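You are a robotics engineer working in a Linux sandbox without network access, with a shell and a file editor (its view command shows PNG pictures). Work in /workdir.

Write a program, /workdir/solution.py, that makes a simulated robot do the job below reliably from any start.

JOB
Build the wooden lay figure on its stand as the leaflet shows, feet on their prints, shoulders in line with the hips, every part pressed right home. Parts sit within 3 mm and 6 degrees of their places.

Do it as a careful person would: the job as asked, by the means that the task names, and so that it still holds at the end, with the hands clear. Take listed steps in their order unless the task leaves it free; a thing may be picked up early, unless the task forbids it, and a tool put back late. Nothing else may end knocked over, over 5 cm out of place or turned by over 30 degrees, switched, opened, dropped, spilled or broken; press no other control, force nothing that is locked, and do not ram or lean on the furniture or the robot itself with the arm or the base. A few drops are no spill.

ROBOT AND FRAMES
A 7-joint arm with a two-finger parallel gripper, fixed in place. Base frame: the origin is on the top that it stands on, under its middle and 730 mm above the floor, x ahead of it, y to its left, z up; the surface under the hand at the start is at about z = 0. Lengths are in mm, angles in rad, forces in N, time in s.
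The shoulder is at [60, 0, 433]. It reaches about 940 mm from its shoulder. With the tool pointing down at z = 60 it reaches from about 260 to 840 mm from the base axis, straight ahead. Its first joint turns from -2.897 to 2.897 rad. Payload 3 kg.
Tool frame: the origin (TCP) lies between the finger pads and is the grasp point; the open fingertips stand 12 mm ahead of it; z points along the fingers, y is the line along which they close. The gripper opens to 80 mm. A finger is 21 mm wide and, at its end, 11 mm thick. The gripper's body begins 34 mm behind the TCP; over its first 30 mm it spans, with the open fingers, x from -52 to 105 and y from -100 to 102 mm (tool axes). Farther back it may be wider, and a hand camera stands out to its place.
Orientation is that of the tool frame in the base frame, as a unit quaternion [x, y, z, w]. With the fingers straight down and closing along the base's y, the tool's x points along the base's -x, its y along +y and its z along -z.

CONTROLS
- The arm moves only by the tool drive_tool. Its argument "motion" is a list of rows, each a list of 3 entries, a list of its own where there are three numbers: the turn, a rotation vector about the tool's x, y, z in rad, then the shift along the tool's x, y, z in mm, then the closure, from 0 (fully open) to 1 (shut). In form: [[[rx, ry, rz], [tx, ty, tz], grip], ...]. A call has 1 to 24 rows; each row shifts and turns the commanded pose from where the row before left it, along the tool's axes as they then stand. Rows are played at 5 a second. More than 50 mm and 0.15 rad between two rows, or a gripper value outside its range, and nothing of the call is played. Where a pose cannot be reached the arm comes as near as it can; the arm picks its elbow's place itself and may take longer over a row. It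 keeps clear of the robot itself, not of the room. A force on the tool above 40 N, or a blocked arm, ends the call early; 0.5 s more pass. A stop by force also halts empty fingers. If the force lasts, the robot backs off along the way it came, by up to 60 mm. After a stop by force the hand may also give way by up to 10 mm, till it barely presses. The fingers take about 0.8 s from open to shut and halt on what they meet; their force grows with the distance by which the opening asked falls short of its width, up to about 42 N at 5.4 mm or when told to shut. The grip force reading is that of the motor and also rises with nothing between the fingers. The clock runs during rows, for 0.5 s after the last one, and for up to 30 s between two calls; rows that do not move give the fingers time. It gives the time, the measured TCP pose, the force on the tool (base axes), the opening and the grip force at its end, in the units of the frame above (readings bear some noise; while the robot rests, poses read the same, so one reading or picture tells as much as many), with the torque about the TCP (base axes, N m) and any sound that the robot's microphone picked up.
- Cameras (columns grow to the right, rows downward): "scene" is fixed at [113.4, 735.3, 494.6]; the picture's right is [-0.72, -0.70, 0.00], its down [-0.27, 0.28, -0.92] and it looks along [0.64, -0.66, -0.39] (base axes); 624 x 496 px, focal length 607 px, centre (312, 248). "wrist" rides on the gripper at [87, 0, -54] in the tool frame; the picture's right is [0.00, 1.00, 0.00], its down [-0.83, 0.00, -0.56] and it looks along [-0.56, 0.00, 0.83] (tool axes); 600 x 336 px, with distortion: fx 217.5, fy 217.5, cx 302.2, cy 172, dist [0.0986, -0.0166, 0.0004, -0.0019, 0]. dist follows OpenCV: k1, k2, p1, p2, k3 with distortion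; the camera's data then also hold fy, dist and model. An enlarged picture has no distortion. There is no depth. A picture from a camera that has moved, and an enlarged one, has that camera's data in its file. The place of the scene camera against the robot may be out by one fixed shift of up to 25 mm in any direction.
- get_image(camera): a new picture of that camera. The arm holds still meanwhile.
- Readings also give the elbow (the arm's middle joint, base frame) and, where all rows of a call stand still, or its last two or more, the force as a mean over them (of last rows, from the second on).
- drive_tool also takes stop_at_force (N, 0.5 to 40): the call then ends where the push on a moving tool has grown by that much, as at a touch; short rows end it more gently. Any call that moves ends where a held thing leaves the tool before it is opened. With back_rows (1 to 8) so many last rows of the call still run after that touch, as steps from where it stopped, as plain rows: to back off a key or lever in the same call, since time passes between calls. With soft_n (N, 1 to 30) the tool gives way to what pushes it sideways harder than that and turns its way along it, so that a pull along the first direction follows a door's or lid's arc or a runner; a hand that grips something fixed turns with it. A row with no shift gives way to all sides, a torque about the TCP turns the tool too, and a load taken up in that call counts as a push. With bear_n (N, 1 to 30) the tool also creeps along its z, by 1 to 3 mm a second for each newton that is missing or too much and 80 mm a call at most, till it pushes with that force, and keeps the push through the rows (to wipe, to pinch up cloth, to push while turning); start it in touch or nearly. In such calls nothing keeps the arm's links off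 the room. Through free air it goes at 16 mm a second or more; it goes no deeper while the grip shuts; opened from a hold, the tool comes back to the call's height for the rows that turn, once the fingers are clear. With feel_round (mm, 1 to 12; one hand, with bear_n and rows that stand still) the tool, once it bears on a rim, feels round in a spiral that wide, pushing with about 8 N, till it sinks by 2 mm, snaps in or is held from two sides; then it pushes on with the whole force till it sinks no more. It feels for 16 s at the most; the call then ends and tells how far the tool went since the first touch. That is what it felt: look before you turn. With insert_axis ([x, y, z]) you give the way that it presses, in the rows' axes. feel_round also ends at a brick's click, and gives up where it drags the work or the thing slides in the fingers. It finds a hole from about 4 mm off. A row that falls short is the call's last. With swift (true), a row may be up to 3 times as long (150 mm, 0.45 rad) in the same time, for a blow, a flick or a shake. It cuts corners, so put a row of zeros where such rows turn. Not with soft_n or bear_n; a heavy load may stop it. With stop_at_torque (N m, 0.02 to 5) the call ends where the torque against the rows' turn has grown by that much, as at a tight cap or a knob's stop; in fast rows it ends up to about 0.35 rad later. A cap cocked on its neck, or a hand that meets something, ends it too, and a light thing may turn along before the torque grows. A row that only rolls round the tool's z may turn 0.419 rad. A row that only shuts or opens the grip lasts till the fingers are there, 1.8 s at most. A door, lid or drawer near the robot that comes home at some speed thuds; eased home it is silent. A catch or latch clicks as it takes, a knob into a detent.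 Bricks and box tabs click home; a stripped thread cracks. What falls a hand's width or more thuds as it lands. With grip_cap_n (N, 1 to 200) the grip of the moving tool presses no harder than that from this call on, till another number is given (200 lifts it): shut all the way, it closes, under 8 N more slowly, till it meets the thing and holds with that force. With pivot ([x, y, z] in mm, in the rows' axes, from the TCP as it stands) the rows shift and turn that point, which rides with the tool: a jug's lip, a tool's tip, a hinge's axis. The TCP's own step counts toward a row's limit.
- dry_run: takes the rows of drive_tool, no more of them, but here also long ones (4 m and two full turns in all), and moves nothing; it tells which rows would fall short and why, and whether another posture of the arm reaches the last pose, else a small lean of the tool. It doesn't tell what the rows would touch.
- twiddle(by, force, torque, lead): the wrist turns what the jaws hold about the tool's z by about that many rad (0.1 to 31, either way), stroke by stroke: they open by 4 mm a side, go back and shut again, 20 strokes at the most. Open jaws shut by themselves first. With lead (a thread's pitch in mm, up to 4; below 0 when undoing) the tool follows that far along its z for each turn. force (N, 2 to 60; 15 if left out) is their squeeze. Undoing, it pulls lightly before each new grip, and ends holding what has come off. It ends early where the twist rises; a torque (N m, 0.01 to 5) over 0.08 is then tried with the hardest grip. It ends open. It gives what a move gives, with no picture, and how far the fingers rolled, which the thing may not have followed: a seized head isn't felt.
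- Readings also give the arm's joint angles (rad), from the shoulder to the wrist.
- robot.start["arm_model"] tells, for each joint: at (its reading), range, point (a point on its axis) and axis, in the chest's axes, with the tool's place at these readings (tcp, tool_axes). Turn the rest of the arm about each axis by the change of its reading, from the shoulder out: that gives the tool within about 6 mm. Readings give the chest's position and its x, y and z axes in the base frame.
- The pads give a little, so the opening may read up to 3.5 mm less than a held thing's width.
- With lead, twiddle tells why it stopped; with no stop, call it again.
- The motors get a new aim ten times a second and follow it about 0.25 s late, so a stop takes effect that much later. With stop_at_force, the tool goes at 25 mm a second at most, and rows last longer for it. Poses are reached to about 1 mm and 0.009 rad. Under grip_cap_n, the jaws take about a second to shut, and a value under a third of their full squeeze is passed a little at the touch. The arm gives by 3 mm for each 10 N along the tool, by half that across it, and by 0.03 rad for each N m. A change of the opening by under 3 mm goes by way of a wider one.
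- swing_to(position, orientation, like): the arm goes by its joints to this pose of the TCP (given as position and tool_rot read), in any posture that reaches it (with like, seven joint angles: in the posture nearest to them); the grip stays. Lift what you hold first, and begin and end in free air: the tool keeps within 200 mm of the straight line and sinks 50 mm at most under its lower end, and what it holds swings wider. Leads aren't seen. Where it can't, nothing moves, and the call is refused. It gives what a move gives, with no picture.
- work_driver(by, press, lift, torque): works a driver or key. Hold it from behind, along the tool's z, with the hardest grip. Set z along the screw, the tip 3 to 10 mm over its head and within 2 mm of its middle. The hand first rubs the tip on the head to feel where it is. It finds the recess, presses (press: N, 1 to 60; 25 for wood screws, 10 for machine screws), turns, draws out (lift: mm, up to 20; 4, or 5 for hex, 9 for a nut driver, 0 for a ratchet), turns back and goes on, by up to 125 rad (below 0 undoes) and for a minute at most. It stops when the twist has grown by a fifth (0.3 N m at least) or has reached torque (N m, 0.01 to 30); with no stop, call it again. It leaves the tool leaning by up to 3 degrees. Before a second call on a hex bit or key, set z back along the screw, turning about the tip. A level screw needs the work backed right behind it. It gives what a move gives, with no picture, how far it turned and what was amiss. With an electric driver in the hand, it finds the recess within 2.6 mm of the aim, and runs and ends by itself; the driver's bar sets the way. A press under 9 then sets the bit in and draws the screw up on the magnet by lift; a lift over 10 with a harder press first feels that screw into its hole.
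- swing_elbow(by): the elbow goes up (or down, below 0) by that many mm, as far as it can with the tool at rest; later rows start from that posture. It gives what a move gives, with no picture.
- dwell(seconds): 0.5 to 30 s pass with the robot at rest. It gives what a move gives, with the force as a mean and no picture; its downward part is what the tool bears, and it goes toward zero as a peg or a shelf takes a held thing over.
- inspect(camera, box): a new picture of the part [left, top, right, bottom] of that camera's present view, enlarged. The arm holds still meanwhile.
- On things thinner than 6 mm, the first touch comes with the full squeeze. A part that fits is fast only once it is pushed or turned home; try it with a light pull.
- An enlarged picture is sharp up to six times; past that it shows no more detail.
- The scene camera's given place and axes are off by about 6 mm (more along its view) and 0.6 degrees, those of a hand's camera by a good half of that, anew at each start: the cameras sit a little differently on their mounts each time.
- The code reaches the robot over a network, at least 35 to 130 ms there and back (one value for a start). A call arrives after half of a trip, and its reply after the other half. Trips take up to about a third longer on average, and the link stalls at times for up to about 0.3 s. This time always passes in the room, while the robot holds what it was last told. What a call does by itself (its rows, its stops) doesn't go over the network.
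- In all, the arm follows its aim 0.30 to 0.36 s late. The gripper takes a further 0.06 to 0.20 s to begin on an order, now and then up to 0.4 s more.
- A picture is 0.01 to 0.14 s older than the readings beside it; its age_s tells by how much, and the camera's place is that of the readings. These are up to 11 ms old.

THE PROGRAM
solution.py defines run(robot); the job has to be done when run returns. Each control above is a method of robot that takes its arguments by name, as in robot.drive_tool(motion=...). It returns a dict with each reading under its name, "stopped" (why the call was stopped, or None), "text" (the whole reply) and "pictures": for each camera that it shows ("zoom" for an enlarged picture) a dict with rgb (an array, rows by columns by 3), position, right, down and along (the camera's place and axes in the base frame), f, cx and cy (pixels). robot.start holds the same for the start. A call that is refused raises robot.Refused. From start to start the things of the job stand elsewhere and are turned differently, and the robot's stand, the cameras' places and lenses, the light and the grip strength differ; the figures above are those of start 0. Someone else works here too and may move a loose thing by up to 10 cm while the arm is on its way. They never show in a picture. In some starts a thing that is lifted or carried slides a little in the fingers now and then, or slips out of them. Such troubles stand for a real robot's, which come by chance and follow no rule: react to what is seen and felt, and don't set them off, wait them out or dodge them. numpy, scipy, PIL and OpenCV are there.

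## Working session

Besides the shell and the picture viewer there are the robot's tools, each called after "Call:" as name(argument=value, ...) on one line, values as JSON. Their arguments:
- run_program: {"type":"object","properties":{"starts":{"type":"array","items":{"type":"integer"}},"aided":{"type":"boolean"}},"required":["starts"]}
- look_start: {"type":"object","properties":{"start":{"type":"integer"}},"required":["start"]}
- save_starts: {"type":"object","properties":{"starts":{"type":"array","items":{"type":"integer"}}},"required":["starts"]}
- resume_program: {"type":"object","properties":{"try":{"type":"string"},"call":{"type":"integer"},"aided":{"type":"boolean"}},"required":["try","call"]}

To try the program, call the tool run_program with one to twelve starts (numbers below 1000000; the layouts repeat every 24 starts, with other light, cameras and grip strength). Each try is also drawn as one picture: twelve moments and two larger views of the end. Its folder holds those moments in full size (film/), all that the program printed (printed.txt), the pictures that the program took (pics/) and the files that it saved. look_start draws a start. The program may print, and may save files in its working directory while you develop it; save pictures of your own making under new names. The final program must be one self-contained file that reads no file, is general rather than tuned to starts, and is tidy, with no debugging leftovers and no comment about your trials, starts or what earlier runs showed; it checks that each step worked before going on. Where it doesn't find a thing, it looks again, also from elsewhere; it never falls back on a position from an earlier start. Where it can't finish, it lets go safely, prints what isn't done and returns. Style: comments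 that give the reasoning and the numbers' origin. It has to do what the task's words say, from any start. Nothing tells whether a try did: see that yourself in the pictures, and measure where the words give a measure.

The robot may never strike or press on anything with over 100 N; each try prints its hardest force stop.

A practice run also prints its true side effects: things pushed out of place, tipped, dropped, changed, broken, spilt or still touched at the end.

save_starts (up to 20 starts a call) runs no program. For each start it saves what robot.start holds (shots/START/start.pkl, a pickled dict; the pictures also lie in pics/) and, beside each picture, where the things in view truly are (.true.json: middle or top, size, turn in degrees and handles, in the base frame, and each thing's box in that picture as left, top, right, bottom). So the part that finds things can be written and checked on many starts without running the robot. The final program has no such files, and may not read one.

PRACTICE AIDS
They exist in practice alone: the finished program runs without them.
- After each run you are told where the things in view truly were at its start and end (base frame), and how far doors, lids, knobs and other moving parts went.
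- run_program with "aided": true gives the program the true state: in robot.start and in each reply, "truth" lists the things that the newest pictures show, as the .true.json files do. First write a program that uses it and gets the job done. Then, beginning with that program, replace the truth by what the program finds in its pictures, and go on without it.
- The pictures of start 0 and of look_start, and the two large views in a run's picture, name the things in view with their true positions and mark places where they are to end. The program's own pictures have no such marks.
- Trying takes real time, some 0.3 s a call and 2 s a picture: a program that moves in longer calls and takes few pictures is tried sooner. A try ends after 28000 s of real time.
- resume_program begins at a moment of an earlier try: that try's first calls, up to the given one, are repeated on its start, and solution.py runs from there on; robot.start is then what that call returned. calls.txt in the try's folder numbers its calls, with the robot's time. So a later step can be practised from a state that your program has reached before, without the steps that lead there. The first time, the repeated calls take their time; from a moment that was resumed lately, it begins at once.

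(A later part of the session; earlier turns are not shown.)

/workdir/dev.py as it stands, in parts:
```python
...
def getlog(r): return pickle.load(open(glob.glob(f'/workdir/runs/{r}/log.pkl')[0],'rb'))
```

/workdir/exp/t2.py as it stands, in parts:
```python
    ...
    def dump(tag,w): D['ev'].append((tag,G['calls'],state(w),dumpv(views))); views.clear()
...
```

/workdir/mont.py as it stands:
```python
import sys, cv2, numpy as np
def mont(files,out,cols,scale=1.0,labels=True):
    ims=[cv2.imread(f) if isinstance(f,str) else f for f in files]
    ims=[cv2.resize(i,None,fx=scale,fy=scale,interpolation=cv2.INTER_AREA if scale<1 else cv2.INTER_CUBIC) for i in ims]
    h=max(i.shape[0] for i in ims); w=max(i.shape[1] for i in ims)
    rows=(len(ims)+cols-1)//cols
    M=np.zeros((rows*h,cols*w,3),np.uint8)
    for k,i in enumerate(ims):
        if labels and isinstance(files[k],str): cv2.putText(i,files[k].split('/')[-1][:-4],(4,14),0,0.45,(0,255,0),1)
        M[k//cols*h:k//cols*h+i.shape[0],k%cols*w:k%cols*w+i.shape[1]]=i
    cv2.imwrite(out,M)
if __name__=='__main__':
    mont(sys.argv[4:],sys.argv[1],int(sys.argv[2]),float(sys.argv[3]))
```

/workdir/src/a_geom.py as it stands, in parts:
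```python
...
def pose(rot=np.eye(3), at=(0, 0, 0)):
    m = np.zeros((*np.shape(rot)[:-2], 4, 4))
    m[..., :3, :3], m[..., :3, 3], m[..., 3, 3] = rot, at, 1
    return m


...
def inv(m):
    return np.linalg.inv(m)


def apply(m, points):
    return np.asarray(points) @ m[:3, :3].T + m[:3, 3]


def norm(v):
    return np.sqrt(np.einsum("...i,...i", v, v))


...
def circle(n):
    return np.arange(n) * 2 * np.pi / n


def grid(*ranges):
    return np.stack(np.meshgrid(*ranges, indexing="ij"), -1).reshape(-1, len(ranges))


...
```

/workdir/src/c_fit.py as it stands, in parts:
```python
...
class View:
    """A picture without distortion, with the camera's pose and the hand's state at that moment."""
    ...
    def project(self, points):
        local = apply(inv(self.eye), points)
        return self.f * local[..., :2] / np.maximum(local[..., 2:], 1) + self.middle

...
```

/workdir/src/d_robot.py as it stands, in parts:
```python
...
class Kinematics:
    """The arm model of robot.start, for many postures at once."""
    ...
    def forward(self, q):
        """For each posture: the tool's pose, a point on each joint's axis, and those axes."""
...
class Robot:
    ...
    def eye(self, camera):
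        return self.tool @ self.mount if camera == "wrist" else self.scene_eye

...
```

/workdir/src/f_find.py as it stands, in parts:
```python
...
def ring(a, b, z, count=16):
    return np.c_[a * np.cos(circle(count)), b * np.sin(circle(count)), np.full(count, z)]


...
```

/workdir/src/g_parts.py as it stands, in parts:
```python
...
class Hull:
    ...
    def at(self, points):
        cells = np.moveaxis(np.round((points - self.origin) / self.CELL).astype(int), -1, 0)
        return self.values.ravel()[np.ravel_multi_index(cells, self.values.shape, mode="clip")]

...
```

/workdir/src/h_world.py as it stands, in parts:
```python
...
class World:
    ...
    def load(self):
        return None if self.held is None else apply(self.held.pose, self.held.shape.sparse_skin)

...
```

```bash
cd /workdir && cat dev.py | head -40; cat > t/k2.py <<'E'
from t.ev import *
import collections
A=[]
for s in (7,6,4):
    D=getlog('031_start%d'%s); K=Kinematics(D['start']); prev=None
    for n,q0,k,q1,txt,clk in D['L']:
        if n=='swing_to': A.append((q0,np.array(k['like']),q1,txt,None if clk is None or prev is None else clk-prev))
        if clk: prev=clk
    print(collections.Counter(t[4][:60] for t in D['L'] if t[3] is None))
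    for n,q0,k,q1,txt,clk in D['L']:
        if n=='drive_tool' and 'short' in txt: print([l[50:] for l in txt.splitlines() if 'short' in l][0][:110],q1)
print(K.points,K.axes,K.zero,K.low,K.high)
ok=[a for a in A if a[2] is not None]
d=np.array([abs(a[2]-a[1]).max() for a in ok]); print(len(A),len(ok),np.percentile(d,[50,90,95,99,100]))
for a in ok:
    if abs(a[2]-a[1]).max()>.1: print(a[0],a[1],a[2]-a[1],round(a[4] or 0,1))
pickle.dump(A,open('t/sw.pkl','wb'))
E
./py t/k2.py | cut -c1-200 | head -90
```

```text
import pickle,glob,sys,time
def load(*mods):
    for m in mods: exec(compile(open(glob.glob(f'/workdir/src/{m}*.py')[0]).read(),m,'exec'),globals())
load(*[f[len('/workdir/src/'):][:2] for f in sorted(glob.glob('/workdir/src/*.py'))])
np.set_printoptions(suppress=True,precision=2,linewidth=170)
from mont import mont
def campose(p):
    U,_,V=np.linalg.svd(np.c_[p['right'],p['down'],p['along']]); return pose(U@V,p['position'])
MOUNT0=pose(Rotation.from_euler('ZYX',[90,0,-34.2],degrees=True).as_matrix(),[87,0,-54])
def logviews(run,mount=MOUNT0,sfix=np.eye(4)):
    out=[]
    for l in pickle.load(open(glob.glob(f'/workdir/runs/{run}*/log.pkl')[0],'rb')):
        C=campose(l['pic']); tool=l['pose'].copy()
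        if l['cam']=='wrist': tool[:3,:3]=C[:3,:3]@MOUNT0[:3,:3].T; C=tool@mount
        else: C=C@sfix
        v=View(l['cam'],l['pic'],C,tool,l['w']); v.tag=l['tag']; out.append(v)
    return out
def overlay(view,bodies,others=(),k=2,most=400):
    im=cv2.resize(view.rgb[:,:,::-1].copy(),None,fx=k,fy=k,interpolation=cv2.INTER_CUBIC)
    for b in bodies:
        own,px,n,w,st=outline_in(view,b,hand_blockers(view)+[(o.shape,o.place_in(view)) for o in [*bodies,*others] if o is not b],most)
        for p,ww in zip(px,w): cv2.circle(im,tuple(int(x) for x in ((p+.5)*k-.5)*8),6,(0,255,0) if ww==1 else (255,255,0),-1,cv2.LINE_AA,3)
    return im
def fmt(m): return str(np.round(m[:3,3],2))+str(np.round(Rotation.from_matrix(m[:3,:3]).as_euler('ZYX',degrees=True),2))
def shapefit(make,x0,groups,rounds=(1.5,1,.7,.5),sig=1.0):
    """groups: list of (body, views). Alternates pose fits and a shape step."""
    x=np.array(x0,float); sig=np.broadcast_to(sig,x.shape)
    for s in rounds:
        sh=Shape(make(x)); A=[];r=[];W=[]
        alt=[Shape(make(x+.1*e*np.minimum(sig,1)),gap=.25) for e in np.eye(len(x))]; base=Shape(make(x),gap=.25)
        for g,(b,vs) in enumerate(groups):
            b.shape=sh; fit([b],vs,[s,s*.7])
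            for v in vs:
                own,px,n,w,st=outline_in(v,b,hand_blockers(v),300)
                if len(own)<5: continue
                mm=norm(apply(b.place_in(v),b.shape.centre)-v.eye[:3,3])/v.f
                off,stg=v.edges_across(px,n,int(s/mm)+2,st); off=off*mm
                sc=stg*np.exp(-.5*(off/(.6*s))**2); j=sc.argmax(1); o=off[np.arange(len(j)),j]; ww=w*sc.max(1)
                def dist(shape,P):
                    e=apply(inv(P),v.eye[:3,3]); sight=e-shape.points
Counter({'it found no way there; nothing moved': 202})
w 1 (row 1: the arm would meet the robot's body; short by 15.0 mm and 0.052 rad) [ 1.45 -0.48 -1.17  3.   -0.86  0.64  0.41]
w 3 (row 3: the arm would meet the robot's body; short by 3.0 mm and 0.087 rad) [ 0.57 -0.33  0.39  3.03 -2.34 -0.01  0.9 ]
w 1 (row 1: the arm would meet the robot's body; short by 5.0 mm and 0.07 rad) [ 0.79  0.27  0.24  2.97 -1.51 -0.39  1.13]
w 1 (row 1: the arm would meet the robot's body; short by 11.0 mm and 0.07 rad) [ 1.75 -0.87 -1.1   3.   -1.02  0.92 -3.6 ]
w 1 (row 1: the arm would meet the robot's body; short by 12.0 mm and 0.07 rad) [-0.28 -0.94  0.68  3.03  0.59  1.35 -3.16]
w 2 (row 2: the arm would meet the robot's body; short by 7.0 mm and 0.035 rad) [ 0.91 -0.5   1.01  2.92  2.68 -0.09 -2.09]
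w 2 (row 2: the arm would meet the robot's body; short by 7.0 mm and 0.035 rad) [-2.06  0.5   1.72  3.03 -0.46  0.46 -3.59]
w 2 (row 2: the arm would meet the robot's body; short by 4.0 mm and 0.017 rad) [ 2.31 -1.54 -1.32  3.03 -0.79  1.66  1.08]
w 3 (row 3: the arm would meet the robot's body; short by 3.0 mm and 0.035 rad) [ 0.48  0.06  0.23  3.01 -1.83  0.3   1.15]
w 2 (row 2: the arm would meet the robot's body; short by 5.0 mm and 0.035 rad) [ 0.21 -0.88  0.94  3.03  0.88  1.03 -1.5 ]
w 2 (row 2: the arm would meet the robot's body; short by 4.0 mm and 0.052 rad) [ 2.36  0.4  -1.15  2.78 -2.56 -0.41  0.75]
w 1 (row 1: the arm would meet the robot's body; short by 8.0 mm and 0.105 rad) [ 2.36  0.41 -1.15  2.78 -2.56 -0.41  0.75]
w 1 (row 1: the arm would meet the robot's body; short by 9.0 mm and 0.0 rad) [ 2.58  0.37 -1.34  2.78 -2.67 -0.48  0.87]
w 1 (row 1: the arm would meet the robot's body; short by 11.0 mm and 0.07 rad) [-0.54  0.29  1.09  2.85 -2.65  0.1   0.56]
w 2 (row 2: the arm would meet the robot's body; short by 8.0 mm and 0.017 rad) [ 1.59 -0.56 -1.05  3.03 -0.96  0.71  0.44]
w 1 (row 1: the arm would meet the robot's body; short by 10.0 mm and 0.052 rad) [ 2.73  0.29 -1.5   2.97  2.15  0.34 -3.27]
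w 1 (row 1: the arm would meet the robot's body; short by 4.0 mm and 0.035 rad) [ 1.91 -0.88 -0.55  3.03 -0.6   1.47  0.37]
w 4 (row 4: the arm would meet the robot's body; short by 5.0 mm and 0.035 rad) [ 0.15  0.13  0.22  3.01 -1.76  0.45 -0.5 ]
w 1 (row 1: the arm would meet the robot's body; short by 18.0 mm and 0.07 rad) [ 2.27  0.23 -0.13  2.73  1.85 -0.32  0.29]
w 5 (row 5: the arm would meet the robot's body; short by 13.0 mm and 0.052 rad) [ 0.75  0.71 -0.51  2.55 -2.55 -0.39 -3.44]
Counter({'it found no way there; nothing moved': 223})
w 2 (row 2: the arm would meet the robot's body; short by 8.0 mm and 0.0 rad) [ 0.28  0.52  1.25  2.81  2.33 -0.43 -1.31]
w 2 (row 2: the arm would meet the robot's body; short by 5.0 mm and 0.017 rad) [ 0.41  0.16  0.35  2.98 -2.51 -0.01 -1.45]
w 2 (row 2: the arm would meet the robot's body; short by 8.0 mm and 0.052 rad) [ 2.36  0.3  -0.27  2.52  2.31 -0.56 -0.88]
w 1 (row 1: the arm would meet the robot's body; short by 11.0 mm and 0.052 rad) [ 1.46 -0.35 -0.83  3.04  1.85  0.02  0.28]
w 1 (row 1: the arm would meet the robot's body; short by 16.0 mm and 0.087 rad) [-0.62  1.34  1.28  2.8  -1.52  0.73  0.09]
w 1 (row 1: the arm would meet the robot's body; short by 12.0 mm and 0.0 rad) [-0.24  0.22  1.32  2.83  2.84 -0.34  0.59]
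w 1 (row 1: the arm would meet the robot's body; short by 6.0 mm and 0.0 rad) [ 1.2   0.51 -0.87  2.8  -2.57 -0.49 -0.78]
w 1 (row 1: the arm would meet the robot's body; short by 13.0 mm and 0.017 rad) [ 1.22  0.49 -0.9   2.81 -2.58 -0.49 -0.77]
w 3 (row 3: the arm would meet the robot's body; short by 10.0 mm and 0.035 rad) [-0.14  0.25  1.72  3.03 -0.47  0.48 -1.24]
w 2 (row 2: the arm would meet the robot's body; short by 7.0 mm and 0.035 rad) [-0.02  0.15  1.38  2.85  2.72 -0.3   0.2 ]
w 3 (row 3: the arm would meet the robot's body; short by 6.0 mm and 0.052 rad) [ 0.8  -0.47  1.12  3.04  0.97  0.74 -0.81]
w 1 (row 1: joint 4 at its end (1 is at the shoulder); short by 6.0 mm and 0.07 rad) [ 1.02 -0.17 -0.02  3.04 -1.32 -0.01  0.68]
w 2 (row 2: the arm would meet the robot's body; short by 11.0 mm and 0.087 rad) [-0.09 -0.3   0.73  3.   -2.08 -0.18  1.11]
w 2 (row 2: the arm would meet the robot's body; short by 7.0 mm and 0.017 rad) [ 2.15  0.3  -1.49  2.9  -2.41  0.04 -0.56]
w 1 (row 1: the arm would meet the robot's body; short by 12.0 mm and 0.07 rad) [ 2.2   0.3  -1.16  3.03 -0.55 -0.19 -0.31]
w 3 (row 3: the arm would meet the robot's body; short by 10.0 mm and 0.07 rad) [ 0.53 -0.29  1.15  3.03  2.24 -0.23  0.43]
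w 1 (row 1: the arm would meet the robot's body; short by 10.0 mm and 0.035 rad) [ 1.85 -0.56 -1.02  3.   -1.03  0.77 -2.68]
Counter({'it found no way there; nothing moved': 209})
w 2 (row 2: the arm would meet the robot's body; short by 4.0 mm and 0.07 rad) [ 0.43  0.57 -0.62  2.72 -2.55 -0.53 -0.42]
w 2 (row 2: the arm would meet the robot's body; short by 4.0 mm and 0.07 rad) [ 0.02  0.05  0.66  3.03 -2.   -0.29 -1.82]
w 3 (row 3: the arm would meet the robot's body; short by 6.0 mm and 0.105 rad) [ 2.   -0.53 -0.18  3.01 -0.32  0.69  2.07]
w 2 (row 2: the arm would meet the robot's body; short by 7.0 mm and 0.035 rad) [ 2.67 -0.17 -1.6   2.86  2.52 -0.45 -1.45]
w 4 (row 4: the arm would meet the robot's body; short by 12.0 mm and 0.052 rad) [-0.54  0.6   1.39  2.89  2.18 -0.36 -0.05]
w 8 (row 8: the arm would meet the robot's body; short by 16.0 mm and 0.035 rad) [-0.41  1.23  1.37  2.83 -1.02  1.22 -3.48]
w 1 (row 1: the arm would meet the robot's body; short by 10.0 mm and 0.087 rad) [-0.41  1.23  1.37  2.83 -1.02  1.22 -3.48]
w 1 (row 1: the arm would meet the robot's body; short by 7.0 mm and 0.07 rad) [-0.41  1.23  1.37  2.83 -1.02  1.22 -3.48]
w 1 (row 1: the arm would meet the robot's body; short by 13.0 mm and 0.087 rad) [-0.41  1.23  1.37  2.83 -1.02  1.22 -3.48]
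w 1 (row 1: the arm would meet the robot's body; short by 14.0 mm and 0.087 rad) [-0.41  1.23  1.37  2.83 -1.02  1.22 -3.48]
w 2 (row 2: the arm would meet the robot's body; short by 10.0 mm and 0.035 rad) [ 1.88  0.04  0.28  2.87  2.62 -0.37  0.1 ]
w 1 (row 1: the arm would meet the robot's body; short by 9.0 mm and 0.052 rad) [-1.45  0.25  1.95  3.03 -0.64 -0.15 -1.19]
w 4 (row 4: the arm would meet the robot's body; short by 8.0 mm and 0.087 rad) [ 0.42 -0.3  -0.43  3.02  2.24  0.13 -1.35]
w 4 (row 4: the arm would meet the robot's body; short by 12.0 mm and 0.035 rad) [ 1.02  0.22 -1.06  2.86 -2.73 -0.04 -3.4 ]
w 6 (row 6: the arm would meet the robot's body; short by 10.0 mm and 0.035 rad) [ 1.04  0.51  0.1   2.68 -2.44 -0.47 -2.52]
w 3 (row 3: the arm would meet the robot's body; short by 6.0 mm and 0.07 rad) [ 0.73 -0.17  1.16  3.02  2.18 -0.17 -1.81]
w 1 (row 1: the arm would meet the robot's body; short by 4.0 mm and 0.035 rad) [ 0.7  -0.74  1.08  2.95 -2.1  -0.01 -2.32]
w 3 (row 3: the arm would meet the robot's body; short by 5.0 mm and 0.052 rad) [ 1.95 -0.4  -0.71  2.94  2.84 -0.36 -2.2 ]
w 1 (row 1: the arm would meet the robot's body; short by 3.0 mm and 0.0 rad) [ 1.99 -0.94 -1.13  3.03 -0.95  1.37  1.03]
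w 4 (row 4: the arm would meet the robot's body; short by 3.0 mm and 0.017 rad) [ 1.77 -0.61 -0.88  3.03 -1.07  0.94 -1.35]
[[ 60.1    0.09 433.  ]
 [ 60.1    0.09 433.  ]
 [ 35.48 -97.31 732.6 ]
 [ 51.7  -20.81 758.8 ]
 [125.36 309.37 559.3 ]
 [125.36 309.37 559.3 ]
 [144.88 395.17 452.3 ]] [[ 0.    0.    1.  ]
 [-0.97  0.24  0.  ]
 [-0.08 -0.31  0.95]
 [-0.98  0.21 -0.01]
 [ 0.16  0.72 -0.68]
 [-0.98  0.22  0.  ]
 [ 0.    0.   -1.  ]] [ 1.32 -0.32  0.04  2.64  0.02  0.83  1.35] [-2.81 -1.68 -2.81  0.15 -2.81 -0.53 -3.6 ] [2.81 1.68 2.81 2.99 2.81 3.07 2.03]
1336 702 [0.04 0.13 0.23 0.46 2.05]
[ 0.32  0.43 -0.29  2.4  -0.28  0.04 -2.38] [-0.38  0.03  0.    2.38  0.04  0.63 -2.65] [ 0.14  0.   -0.14  0.    0.01 -0.   -0.01] 3.0
[-0.09 -0.11 -0.05  2.79  0.45  0.48 -1.97] [ 0.98  0.02  0.02  2.9   0.81  0.88 -0.6 ] [-0.11 -0.    0.11 -0.   -0.01 -0.    0.01] 36.0
[ 1.53 -0.23  0.02  2.9   0.38  1.11  1.59] [ 0.09  0.6   0.08  2.56 -2.52 -0.14 -2.23] [ 0.01  0.    0.02 -0.02 -0.09 -0.01  0.11] 6.4
[ 0.1   0.61  0.1   2.54 -2.61 -0.15 -2.12] [ 1.53  0.07 -0.05  2.86 -1.34  0.21  1.88] [-0.15  0.    0.15 -0.   -0.01  0.01  0.01] 6.8
[ 0.49  0.33 -0.88  2.64 -2.41 -0.52  1.99] [ 0.46 -0.03 -0.04  2.81 -2.52 -0.27  1.64] [ 0.24  0.   -0.23 -0.01 -0.03  0.    0.04] 3.3
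[ 0.57 -0.33  0.39  3.03 -2.34 -0.01  0.9 ] [ 0.74  0.06  0.27  2.99 -1.81 -0.27  1.06] [-0.11  0.01  0.11 -0.01 -0.05  0.01  0.06] 1.9
[ 0.79  0.27  0.24  2.97 -1.51 -0.39  1.13] [ 2.18 -0.07 -1.05  2.84 -2.21 -0.53  2.03] [-0.23  0.01  0.22  0.01  0.02 -0.01 -0.02] 3.7
[ 0.55  0.23  1.31  2.65  2.13 -0.55 -3.06] [ 0.31  0.62  1.38  2.86  2.16 -0.5  -3.  ] [ 0.03 -0.06 -0.05 -0.02  0.1   0.04 -0.11] 1.5
[ 0.34  0.56  1.34  2.83  2.27 -0.46 -3.12] [-0.74  0.36  2.48  2.72  2.81 -0.53 -3.59] [ 0.21  0.08 -0.13  0.03 -0.2  -0.04  0.25] 6.0
[-0.53  0.45  2.34  2.74  2.61 -0.56 -3.34] [ 0.89 -0.01  0.63  2.84  0.7   0.16 -1.27] [-0.26  0.    0.26 -0.    0.03  0.   -0.02] 3.9
[ 2.21  0.31 -1.55  2.87  2.19 -0.01 -3.08] [ 2.38  0.29 -1.74  2.9   2.43 -0.1  -3.22] [ 0.04  0.01  0.01  0.04 -0.16  0.01  0.21] 1.4
[ 2.7   0.23 -1.95  2.98  2.4  -0.21 -2.97] [ 2.08  0.14 -0.54  2.74  2.39 -0.22 -1.53] [-0.05 -0.01  0.08  0.03 -0.11 -0.    0.14] 4.3
[ 2.31 -1.54 -1.32  3.03 -0.79  1.66  1.08] [ 1.11 -0.   -0.    2.72 -0.42  1.   -0.27] [ 0.16  0.   -0.16 -0.    0.    0.    0.  ] 4.5
[-0.68 -0.45  0.97  2.85 -2.79 -0.53  0.46] [ 0.45 -0.03 -0.58  2.96 -0.08  0.5  -1.51] [-0.22  0.    0.23 -0.    0.03 -0.   -0.02] 4.6
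[-0.2  -0.87  0.98  2.99  0.8   1.21 -0.15] [ 1.52  0.08 -0.14  2.7  -0.54  1.02 -1.02] [-0.13 -0.    0.13 -0.   -0.01  0.01  0.01] 4.0
[-0.36 -0.69  1.31  2.91 -2.15 -0.48  0.54] [ 2.52  0.13 -0.74  2.68  0.2   0.75  1.88] [-0.14 -0.02  0.13  0.   -0.04 -0.01  0.03] 5.5
```

```bash
cd /workdir && cat > t/k3.py <<'E'
from t.ev import *
from scipy.optimize import minimize
A=pickle.load(open('t/sw.pkl','rb')); D=getlog('031_start7'); K=Kinematics(D['start'])
B=[q1 for s in (7,6,4) for n,q0,k,q1,txt,clk in getlog('031_start%d'%s)['L'] if n=='drive_tool' and "robot's body" in txt]
def seg(p,a,b):
    d=b-a; t=np.clip(((p-a)*d).sum(-1)/((d*d).sum(-1)+1e-9),0,1); return norm(p-a-t[...,None]*d)
def feats(q):
    T,P,X=K.forward(np.array(q)); sh,el,wr,la=P[:,0],P[:,3],P[:,4],P[:,6]
    la=la+X[:,6]*((wr-la)*X[:,6]).sum(1,keepdims=True)
    tp=lambda v:T[:,:3,:3]@np.array(v,float)+T[:,:3,3]
    dist={'wr':wr,'w+':wr+50*X[:,5],'w-':wr-50*X[:,5],'la':la,'lat':la-X[:,6]*50,'fl':tp([0,0,-130]),'h+':tp([0,60,-80]),'h-':tp([0,-60,-80]),'cam':tp([90,0,-68]),'tcp':tp([0,0,0]),
      'f+':wr+.3*(el-wr)+70*X[:,5],'f-':wr+.3*(el-wr)-70*X[:,5]}
    up=P[:,2]+X[:,2]*((el-P[:,2])*X[:,2]).sum(1,keepdims=True)
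    prox={'col':(sh*[1,1,0]+[0,0,100],sh-[0,0,60]),'sho':(sh-60*X[:,1],sh+60*X[:,1]),'upp':(sh,sh+.6*(up-sh))}
    return {a+':'+b:seg(p,*s) for a,p in dist.items() for b,s in prox.items()}
free=[a[2] for a in A if a[2] is not None]; bad=[a[1] for a in A if a[2] is None and abs(a[1]-a[0]).max()<.6]
F,G,H=feats(free),feats(bad),feats(B)
for k in F: print(k,np.percentile(F[k],[0,1,3]).round(),np.percentile(H[k],[0,10,50]).round(),'bad below free min: %d'%(G[k]<F[k].min()).sum())
print(len(free),len(bad),len(B))
for a in A:
    if a[2] is not None and abs(a[2]-a[1]).max()>.4: print(a[1],a[2]-a[1],round(a[4] or 0,1))
E
./py t/k3.py | cut -c1-200
```

```text
wr:col [176. 207. 219.] [199. 212. 256.] bad below free min: 0
wr:sho [168. 170. 176.] [158. 165. 216.] bad below free min: 3
wr:upp [220. 225. 227.] [213. 214. 250.] bad below free min: 1
w+:col [149. 177. 187.] [156. 188. 242.] bad below free min: 0
w+:sho [147. 158. 167.] [137. 148. 189.] bad below free min: 48
w+:upp [184. 190. 194.] [174. 185. 243.] bad below free min: 6
w-:col [152. 177. 186.] [174. 213. 269.] bad below free min: 0
w-:sho [127. 134. 146.] [129. 170. 230.] bad below free min: 0
w-:upp [182. 184. 189.] [170. 195. 267.] bad below free min: 0
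la:col [163. 183. 195.] [154. 185. 246.] bad below free min: 7
la:sho [134. 146. 155.] [122. 143. 216.] bad below free min: 23
la:upp [160. 180. 192.] [160. 187. 257.] bad below free min: 8
lat:col [150. 182. 199.] [156. 190. 256.] bad below free min: 0
lat:sho [128. 132. 145.] [120. 130. 218.] bad below free min: 35
lat:upp [142. 165. 187.] [156. 174. 244.] bad below free min: 1
fl:col [171. 184. 194.] [155. 189. 234.] bad below free min: 9
fl:sho [148. 172. 183.] [149. 184. 238.] bad below free min: 2
fl:upp [180. 209. 220.] [181. 219. 269.] bad below free min: 2
h+:col [139. 155. 174.] [139. 170. 244.] bad below free min: 3
h+:sho [142. 166. 185.] [166. 206. 269.] bad below free min: 0
h+:upp [176. 204. 216.] [201. 234. 298.] bad below free min: 0
h-:col [135. 152. 165.] [144. 154. 241.] bad below free min: 2
h-:sho [147. 178. 194.] [154. 200. 256.] bad below free min: 2
h-:upp [171. 210. 227.] [195. 236. 292.] bad below free min: 0
cam:col [109. 132. 142.] [114. 141. 259.] bad below free min: 3
cam:sho [ 94. 146. 170.] [101. 201. 292.] bad below free min: 7
cam:upp [119. 177. 194.] [128. 227. 328.] bad below free min: 2
tcp:col [120. 148. 184.] [120. 180. 247.] bad below free min: 3
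tcp:sho [170. 227. 242.] [194. 267. 311.] bad below free min: 2
tcp:upp [195. 240. 266.] [218. 295. 345.] bad below free min: 2
f+:col [149. 161. 169.] [146. 171. 201.] bad below free min: 2
f+:sho [105. 115. 122.] [101. 111. 140.] bad below free min: 80
f+:upp [114. 119. 127.] [107. 120. 167.] bad below free min: 8
f-:col [143. 157. 165.] [159. 189. 270.] bad below free min: 0
f-:sho [73. 82. 95.] [ 79. 123. 208.] bad below free min: 0
f-:upp [112. 116. 122.] [103. 137. 239.] bad below free min: 0
702 348 65
[ 0.49  0.02  0.75  2.96 -0.02  0.88 -0.84] [ 0.4  -0.   -0.4  -0.    0.01 -0.   -0.02] 2.7
[ 0.64 -0.57  1.03  2.92 -2.36 -0.52  0.19] [-0.34  0.8  -0.15 -0.07  1.28  0.83 -1.3 ] 2.3
[ 0.05 -0.39 -0.36  2.9  -2.59 -0.38  1.94] [ 0.81  0.28  0.06  0.07  0.81  1.01 -2.05] 0.9
[ 1.55 -0.71 -1.44  2.99 -0.78  1.21  0.38] [-0.7   0.6   1.14 -0.02 -0.98 -0.58 -0.47] 1.2
[-0.09 -0.02  1.67  2.76  2.36 -0.53  0.58] [ 0.41  0.02 -0.4   0.   -0.03 -0.01  0.04] 4.0
[ 0.7  -0.02  0.14  2.73 -2.45 -0.45 -0.02] [-0.43 -0.01  0.43  0.    0.01 -0.   -0.02] 2.9
[ 1.27  0.01  0.01  2.82  2.7  -0.41 -1.41] [-0.71  0.    0.71  0.   -0.02 -0.    0.02] 3.4
[ 1.85  0.03 -0.11  2.84  2.69 -0.39 -0.64] [-0.63  0.    0.65  0.01 -0.05 -0.01  0.07] 2.8
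[ 2.29  0.04 -0.21  2.86  2.67 -0.37 -0.06] [-0.45  0.    0.46  0.   -0.04 -0.01  0.05] 1.7
[ 2.11  0.07 -0.55  2.93 -1.15  0.32  0.43] [-1.96 -0.14  1.29  0.01 -0.46 -0.63 -1.78] 1.3
[ 0.35 -0.09  0.23  2.99 -1.48  0.13 -1.26] [-0.26 -0.1   0.47 -0.03  0.8   0.19 -0.2 ] 3.0
```

```bash
cd /workdir && cat >> t/k3.py <<'E'
free,bad,B=map(np.array,(free,bad,B))
for k in range(7):
    for X,Y in ((F,free),(G,bad),(H,B)): X['q%d'%(k+1)]=Y[:,k]; X['-q%d'%(k+1)]=-Y[:,k]
# greedy threshold rules
left=np.ones(len(bad),bool); lf=np.ones(len(free),bool)
for it in range(8):
    best=max(((((G[k]<t)&left).sum()-4*((F[k]<t)&lf).sum()),k,t) for k in F for t in np.percentile(F[k],[0,.5,1,2,3,5,8]))
    _,k,t=best; print('RULE',k,round(t,2),((G[k]<t)&left).sum(),((F[k]<t)&lf).sum()); left&=G[k]>=t; lf&=F[k]>=t
print(left.sum())
im=np.full((900,1350,3),255,np.uint8)
for n,(a,b) in enumerate([(3,5),(3,4),(4,5),(5,6),(3,1),(3,2)]):
    lo,hi=K.low-.1,K.high+.1; lo[3]=2.3; hi[5]=1.8
    for Y,c in ((free,(0,160,0)),(bad,(0,0,255)),(B,(255,0,0))):
        for q in Y:
            u=(q-lo)/(hi-lo)
            if 0<u[a]<1 and 0<u[b]<1: cv2.circle(im,(int(n%3*450+u[a]*440),int(n//3*450+440-u[b]*440)),2,c,-1)
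    cv2.putText(im,'x q%d y q%d'%(a+1,b+1),(n%3*450+5,n//3*450+20),0,.6,(0,0,0)); cv2.rectangle(im,(n%3*450,n//3*450),(n%3*450+440,n//3*450+440),(0,0,0))
cv2.imwrite('v/a.png',im)
E
./py t/k3.py | tail -9
```

```text
RULE f+:sho 114.98 133 8
RULE lat:sho 128.34 34 0
RULE cam:sho 94.3 7 0
RULE -q1 -2.8 4 0
RULE wr:sho 167.8 3 0
RULE tcp:col 120.02 3 0
RULE h+:col 139.06 3 0
RULE la:sho 134.0 2 0
159
```

View /workdir/v/a.png

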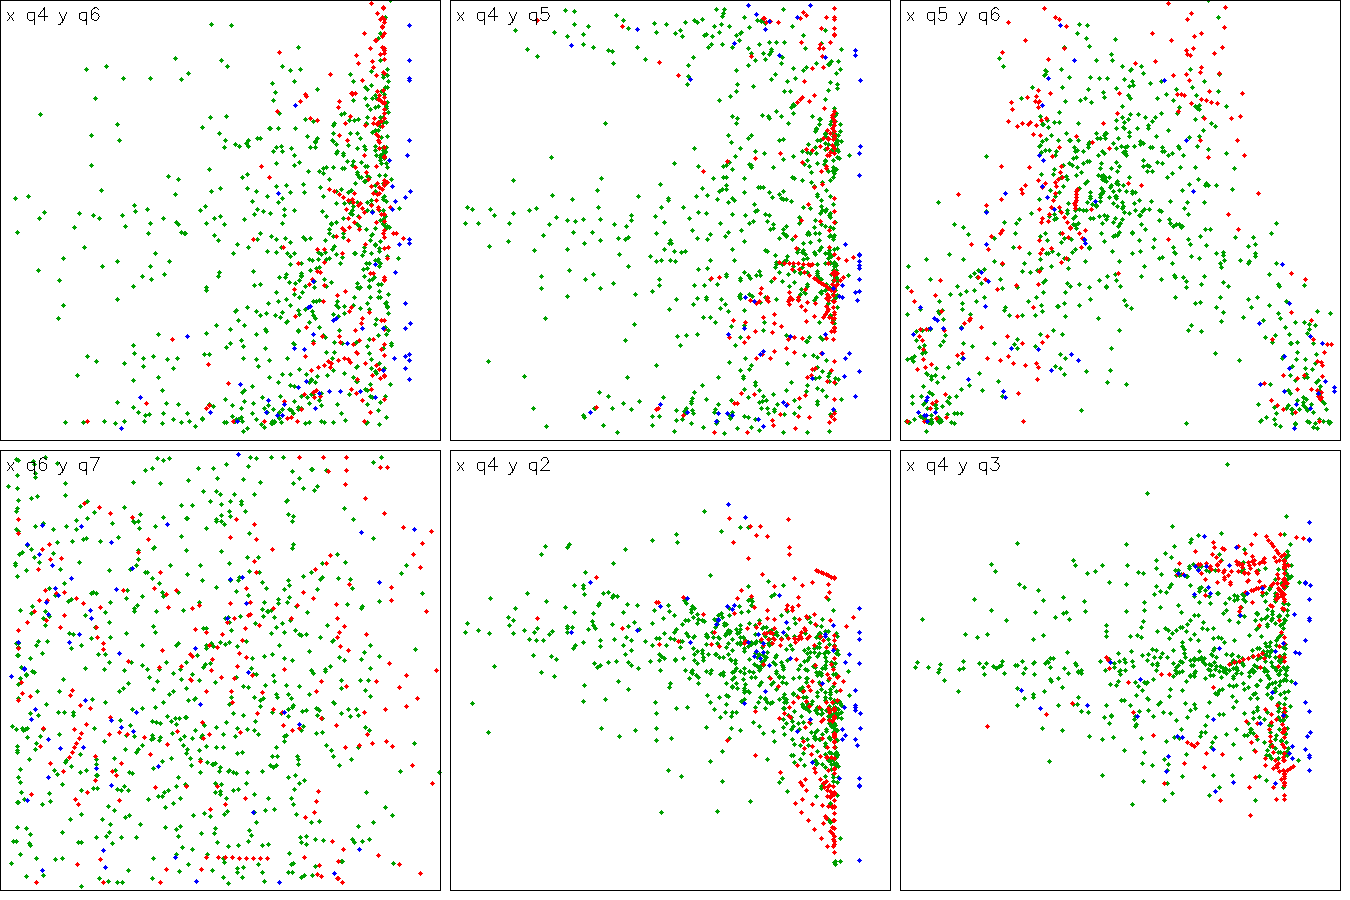

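```bash
cd /workdir && cat > t/k4.py <<'E'
from t.ev import *
from scipy.optimize import minimize
A=pickle.load(open('t/sw.pkl','rb')); D=getlog('031_start7'); K=Kinematics(D['start'])
B=np.array([q1 for s in (7,6,4) for n,q0,k,q1,txt,clk in getlog('031_start%d'%s)['L'] if n=='drive_tool' and "robot's body" in txt])
onb=lambda q:abs(B-q).max(1).min()<.02
free=np.array([a[2] for a in A if a[2] is not None])
allbad=[a for a in A if a[2] is None]
print(len(allbad),sum(onb(a[0]) for a in allbad))
bad=np.array([a[1] for a in allbad if not onb(a[0]) and abs(a[1]-a[0]).max()<.9])
def frames(q):
    T,P,X=K.forward(q); sh,el,wr,la=P[:,0],P[:,3],P[:,4],P[:,6]
    la=la+X[:,6]*((wr-la)*X[:,6]).sum(1,keepdims=True)
    def fr(o,z,y): return pose(np.stack([np.cross(y,z),y,z],2),o)
    I=np.tile(np.eye(4),(len(q),1,1)); I[:,:3,3]=sh
    return dict(l0=I,l1=fr(sh,X[:,0],X[:,1]),l2=fr(sh,X[:,2],X[:,1]),l5=fr(wr,X[:,4],X[:,5]),l6=fr(wr,X[:,6],X[:,5]),l7=T)
def seg(p,a,b):
    d=b-a; t=np.clip(((p-a)*d).sum(-1)/((d*d).sum(-1)+1e-9),0,1); return norm(p-a-t[...,None]*d)
Q=np.r_[free,bad,B]; Fr=frames(Q); y=np.r_[np.ones(len(free)),-np.ones(len(bad)),np.zeros(len(B))]
dl=['l5','l5','l5','l6','l6','l7','l7','l7']
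d0=np.array([[0,50,0,60],[0,80,-110,40],[0,0,-200,60],[0,-10,0,60],[88,0,-30,55],[0,60,-80,50],[0,-60,-80,50],[90,0,-68,30]],float)
print(apply(inv(Fr['l6'][0]),K.forward(Q[:1])[0][0,:3,3]))
pl=['l0','l1','l2']
p0=np.array([[0,0,-330,0,0,-80,75],[0,-70,0,0,70,0,75],[0,0,0,0,0,200,75]],float)
ap=lambda M,v:M[:,:3,:3]@v+M[:,:3,3]
def G(x,Fr=Fr):
    d=x[:d0.size].reshape(d0.shape); p=x[d0.size:].reshape(p0.shape)
    C=[(ap(Fr[l],r[:3]),ap(Fr[l],r[3:6]),r[6]) for l,r in zip(pl,p)]
    return np.array([[seg(c,a,b)-R-r[3] for a,b,R in C] for l,r in zip(dl,d) for c in [ap(Fr[l],r[:3])]])
x0=np.r_[d0.ravel(),p0.ravel()]
def loss(x,s):
    g=-s*np.log(np.exp(-G(x)/s).sum((0,1)))
    pr=1/(1+np.exp(-np.clip(g/s,-30,30)))
    return -(np.log(.002+pr[y>0]).sum()+np.log(.03+1-pr[y<0]).sum())+2*np.log(1+((g[y==0]+4)/(1.5*s))**2).sum()+(((x-x0)/30)**2).sum()/2
x=x0
for s in (10,5,3):
    x=minimize(loss,x,args=(s,),method='L-BFGS-B',options=dict(maxiter=60)).x
    g=G(x).min((0,1)); print(s,(g[y>0]<0).sum(),(g[y<0]>0).sum(),len(bad),np.percentile(g[y==0],[5,25,50,75,95]))
print(x[:d0.size].reshape(d0.shape).round(),x[d0.size:].reshape(p0.shape).round())
g=G(x); k=g.reshape(-1,len(Q)).argmin(0); g=g.min((0,1))
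print(np.bincount(k[(y<=0)&(g<5)],minlength=len(dl)*3).reshape(-1,3))
print(np.c_[Q[(y<0)&(g>8)],g[(y<0)&(g>8)]][:45])
pickle.dump((Q,y),open('t/swq.pkl','wb'))
E
time ./py t/k4.py | cut -c1-200
```

```text
634 46
[-87.95  -0.05 207.  ]
10 56 78 411 [-15.34  -3.13  -0.63   3.98  24.13]
5 60 76 411 [-14.91  -3.92  -1.35   0.74  21.26]
3 60 69 411 [-14.89  -4.66  -2.52  -0.18  20.89]
[[  35.  120.    9.   38.]
 [  -1.   91.  -29.   62.]
 [   7.    8. -246.   66.]
 [ -31.   -3.   24.  115.]
 [  61.    0.  -46.   22.]
 [  -8.   70.  -60.   50.]
 [   5.  -57.  -47.   60.]
 [ 112.    1.  -56.    9.]] [[  -6.    4. -291.  -47.  -44.  -99.  102.]
 [   8.  -69.  -15.   -1.   90.   19.   61.]
 [ -21.    7.    5.   40.   15.  235.   79.]]
[[  4   0   0]
 [  0 194   0]
 [  0   0  30]
 [  0 153   0]
 [  0   4   0]
 [  8   0   0]
 [ 18   0   0]
 [  6  10   0]]
[[ 0.44 -0.29  0.59  2.94 -2.61 -0.08  1.37 11.65]
 [ 0.44 -1.08  1.02  2.92 -0.22  1.12 -1.08 14.36]
 [ 0.44 -1.08  1.02  2.92 -0.22  1.12 -1.08 14.36]
 [ 0.09 -0.93  0.89  2.93  0.76  1.28 -1.81 13.02]
 [-0.66  0.25  1.29  2.88 -2.72  0.14  0.76  8.27]
 [ 2.23  0.21  0.02  2.67  2.08 -0.44 -0.   43.2 ]
 [ 2.3   0.23 -0.16  2.71  1.91 -0.31  0.23 43.5 ]
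 [ 2.8   0.42 -0.74  2.46  2.64 -0.53 -1.19 83.52]
 [ 2.8   0.42 -0.74  2.46  2.64 -0.53 -1.19 83.52]
 [ 2.81  0.27 -0.88  2.96 -0.02  0.29  0.22 29.18]
 [ 2.81  0.27 -0.88  2.96 -0.02  0.29  0.22 29.18]
 [ 2.81  0.27 -0.88  2.96 -0.02  0.29  0.22 29.18]
 [ 0.05 -0.57  1.26  2.8   0.77  1.18  1.84 42.32]
 [ 0.4  -0.83  1.14  2.89  0.87  1.39  1.48 11.38]
 [ 0.23 -0.69  1.19  2.85  0.82  1.28  1.66 26.55]
 [ 0.4  -0.83  1.14  2.89  0.87  1.39  1.48 11.38]
 [ 2.81  0.17 -0.79  2.92 -0.36  0.56  1.24 29.71]
 [ 2.58  0.08 -0.68  2.92 -0.38  0.65  0.97 25.04]
 [ 2.02  0.2  -0.07  2.77 -0.77  0.88 -1.31 19.31]
 [ 2.02  0.2  -0.07  2.77 -0.77  0.88 -1.31 19.31]
 [ 1.96  0.19 -0.05  2.78 -0.75  0.82 -1.09 17.86]
 [ 2.02  0.2  -0.07  2.77 -0.77  0.88 -1.31 19.31]
 [ 2.81  0.45 -0.87  2.75  0.64  0.48 -1.99 54.19]
 [ 2.81  0.45 -0.87  2.75  0.64  0.48 -1.99 54.19]
 [ 2.46  0.34 -0.44  2.61  2.57 -0.07 -3.29 61.  ]
 [ 2.46  0.34 -0.44  2.61  2.57 -0.07 -3.29 61.  ]
 [ 0.77 -0.43  1.17  2.94  1.57  0.53 -2.64 15.4 ]
 [ 0.55 -0.77  1.18  2.92  1.56  1.03  2.02 14.62]
 [ 0.55 -0.77  1.18  2.92  1.56  1.03  2.02 14.62]
 [ 0.39 -0.91  1.34  2.93  1.59  1.16  2.03  8.56]]
real	1m21.041s
user	1m39.058s
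sys	0m0.175s
```

```bash
cd /workdir && python3 -c "
import cv2,glob,numpy as np
f=[sorted(glob.glob('runs/%s/film/*.png'%r))[0] for r in ('030_start9','030_start1','030_start7','030_start4')]
im=[cv2.resize(cv2.imread(x),(624,496)) for x in f]
cv2.imwrite('v/a.jpg',np.vstack([np.hstack(im[:2]),np.hstack(im[2:])]))"
```

```text
(no output)
```

View /workdir/v/a.jpg

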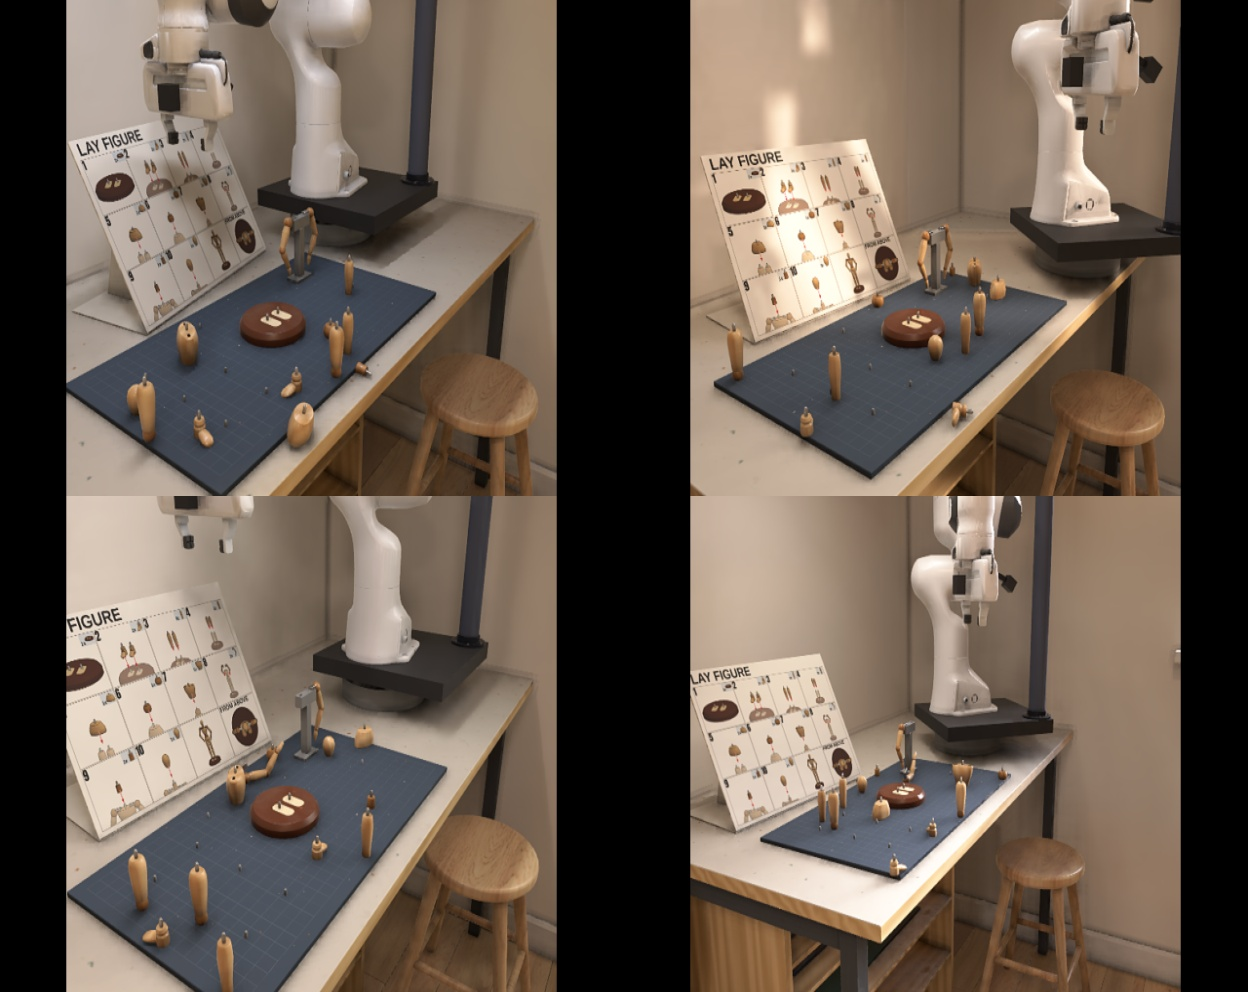

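```bash
cd /workdir && cat > t/k5.py <<'E'
from t.ev import *
ims=[]
for r in ('030_start9','030_start7','030_start4','030_start2'):
    D=getlog(r); p=D['start']['pictures']['scene']; w,_=at(r,60,'fetch') if 0 else at(r,1,'scene')
    v=View('scene',p,w.robot.scene_eye,np.eye(4),0)
    im=cv2.resize(v.rgb[:,:,::-1].copy(),None,fx=2,fy=2)
    X,Y,R=-98,178,19
    for z in range(100,700,40):
        for px in v.project(ring(R,R,z,12)+[X,Y,0]): cv2.circle(im,tuple(int(x) for x in px*2),1,(0,255,0),-1)
    for px in v.project(grid(np.array([-135,-20,147]),np.array([-131,213]),np.array([58,100]))): cv2.circle(im,tuple(int(x) for x in px*2),3,(0,0,255),-1)
    ims.append(im[:560,550:])
cv2.imwrite('v/a.jpg',np.vstack([np.hstack(ims[:2]),np.hstack(ims[2:])]))
E
./py t/k5.py
```

```text
(no output)
```

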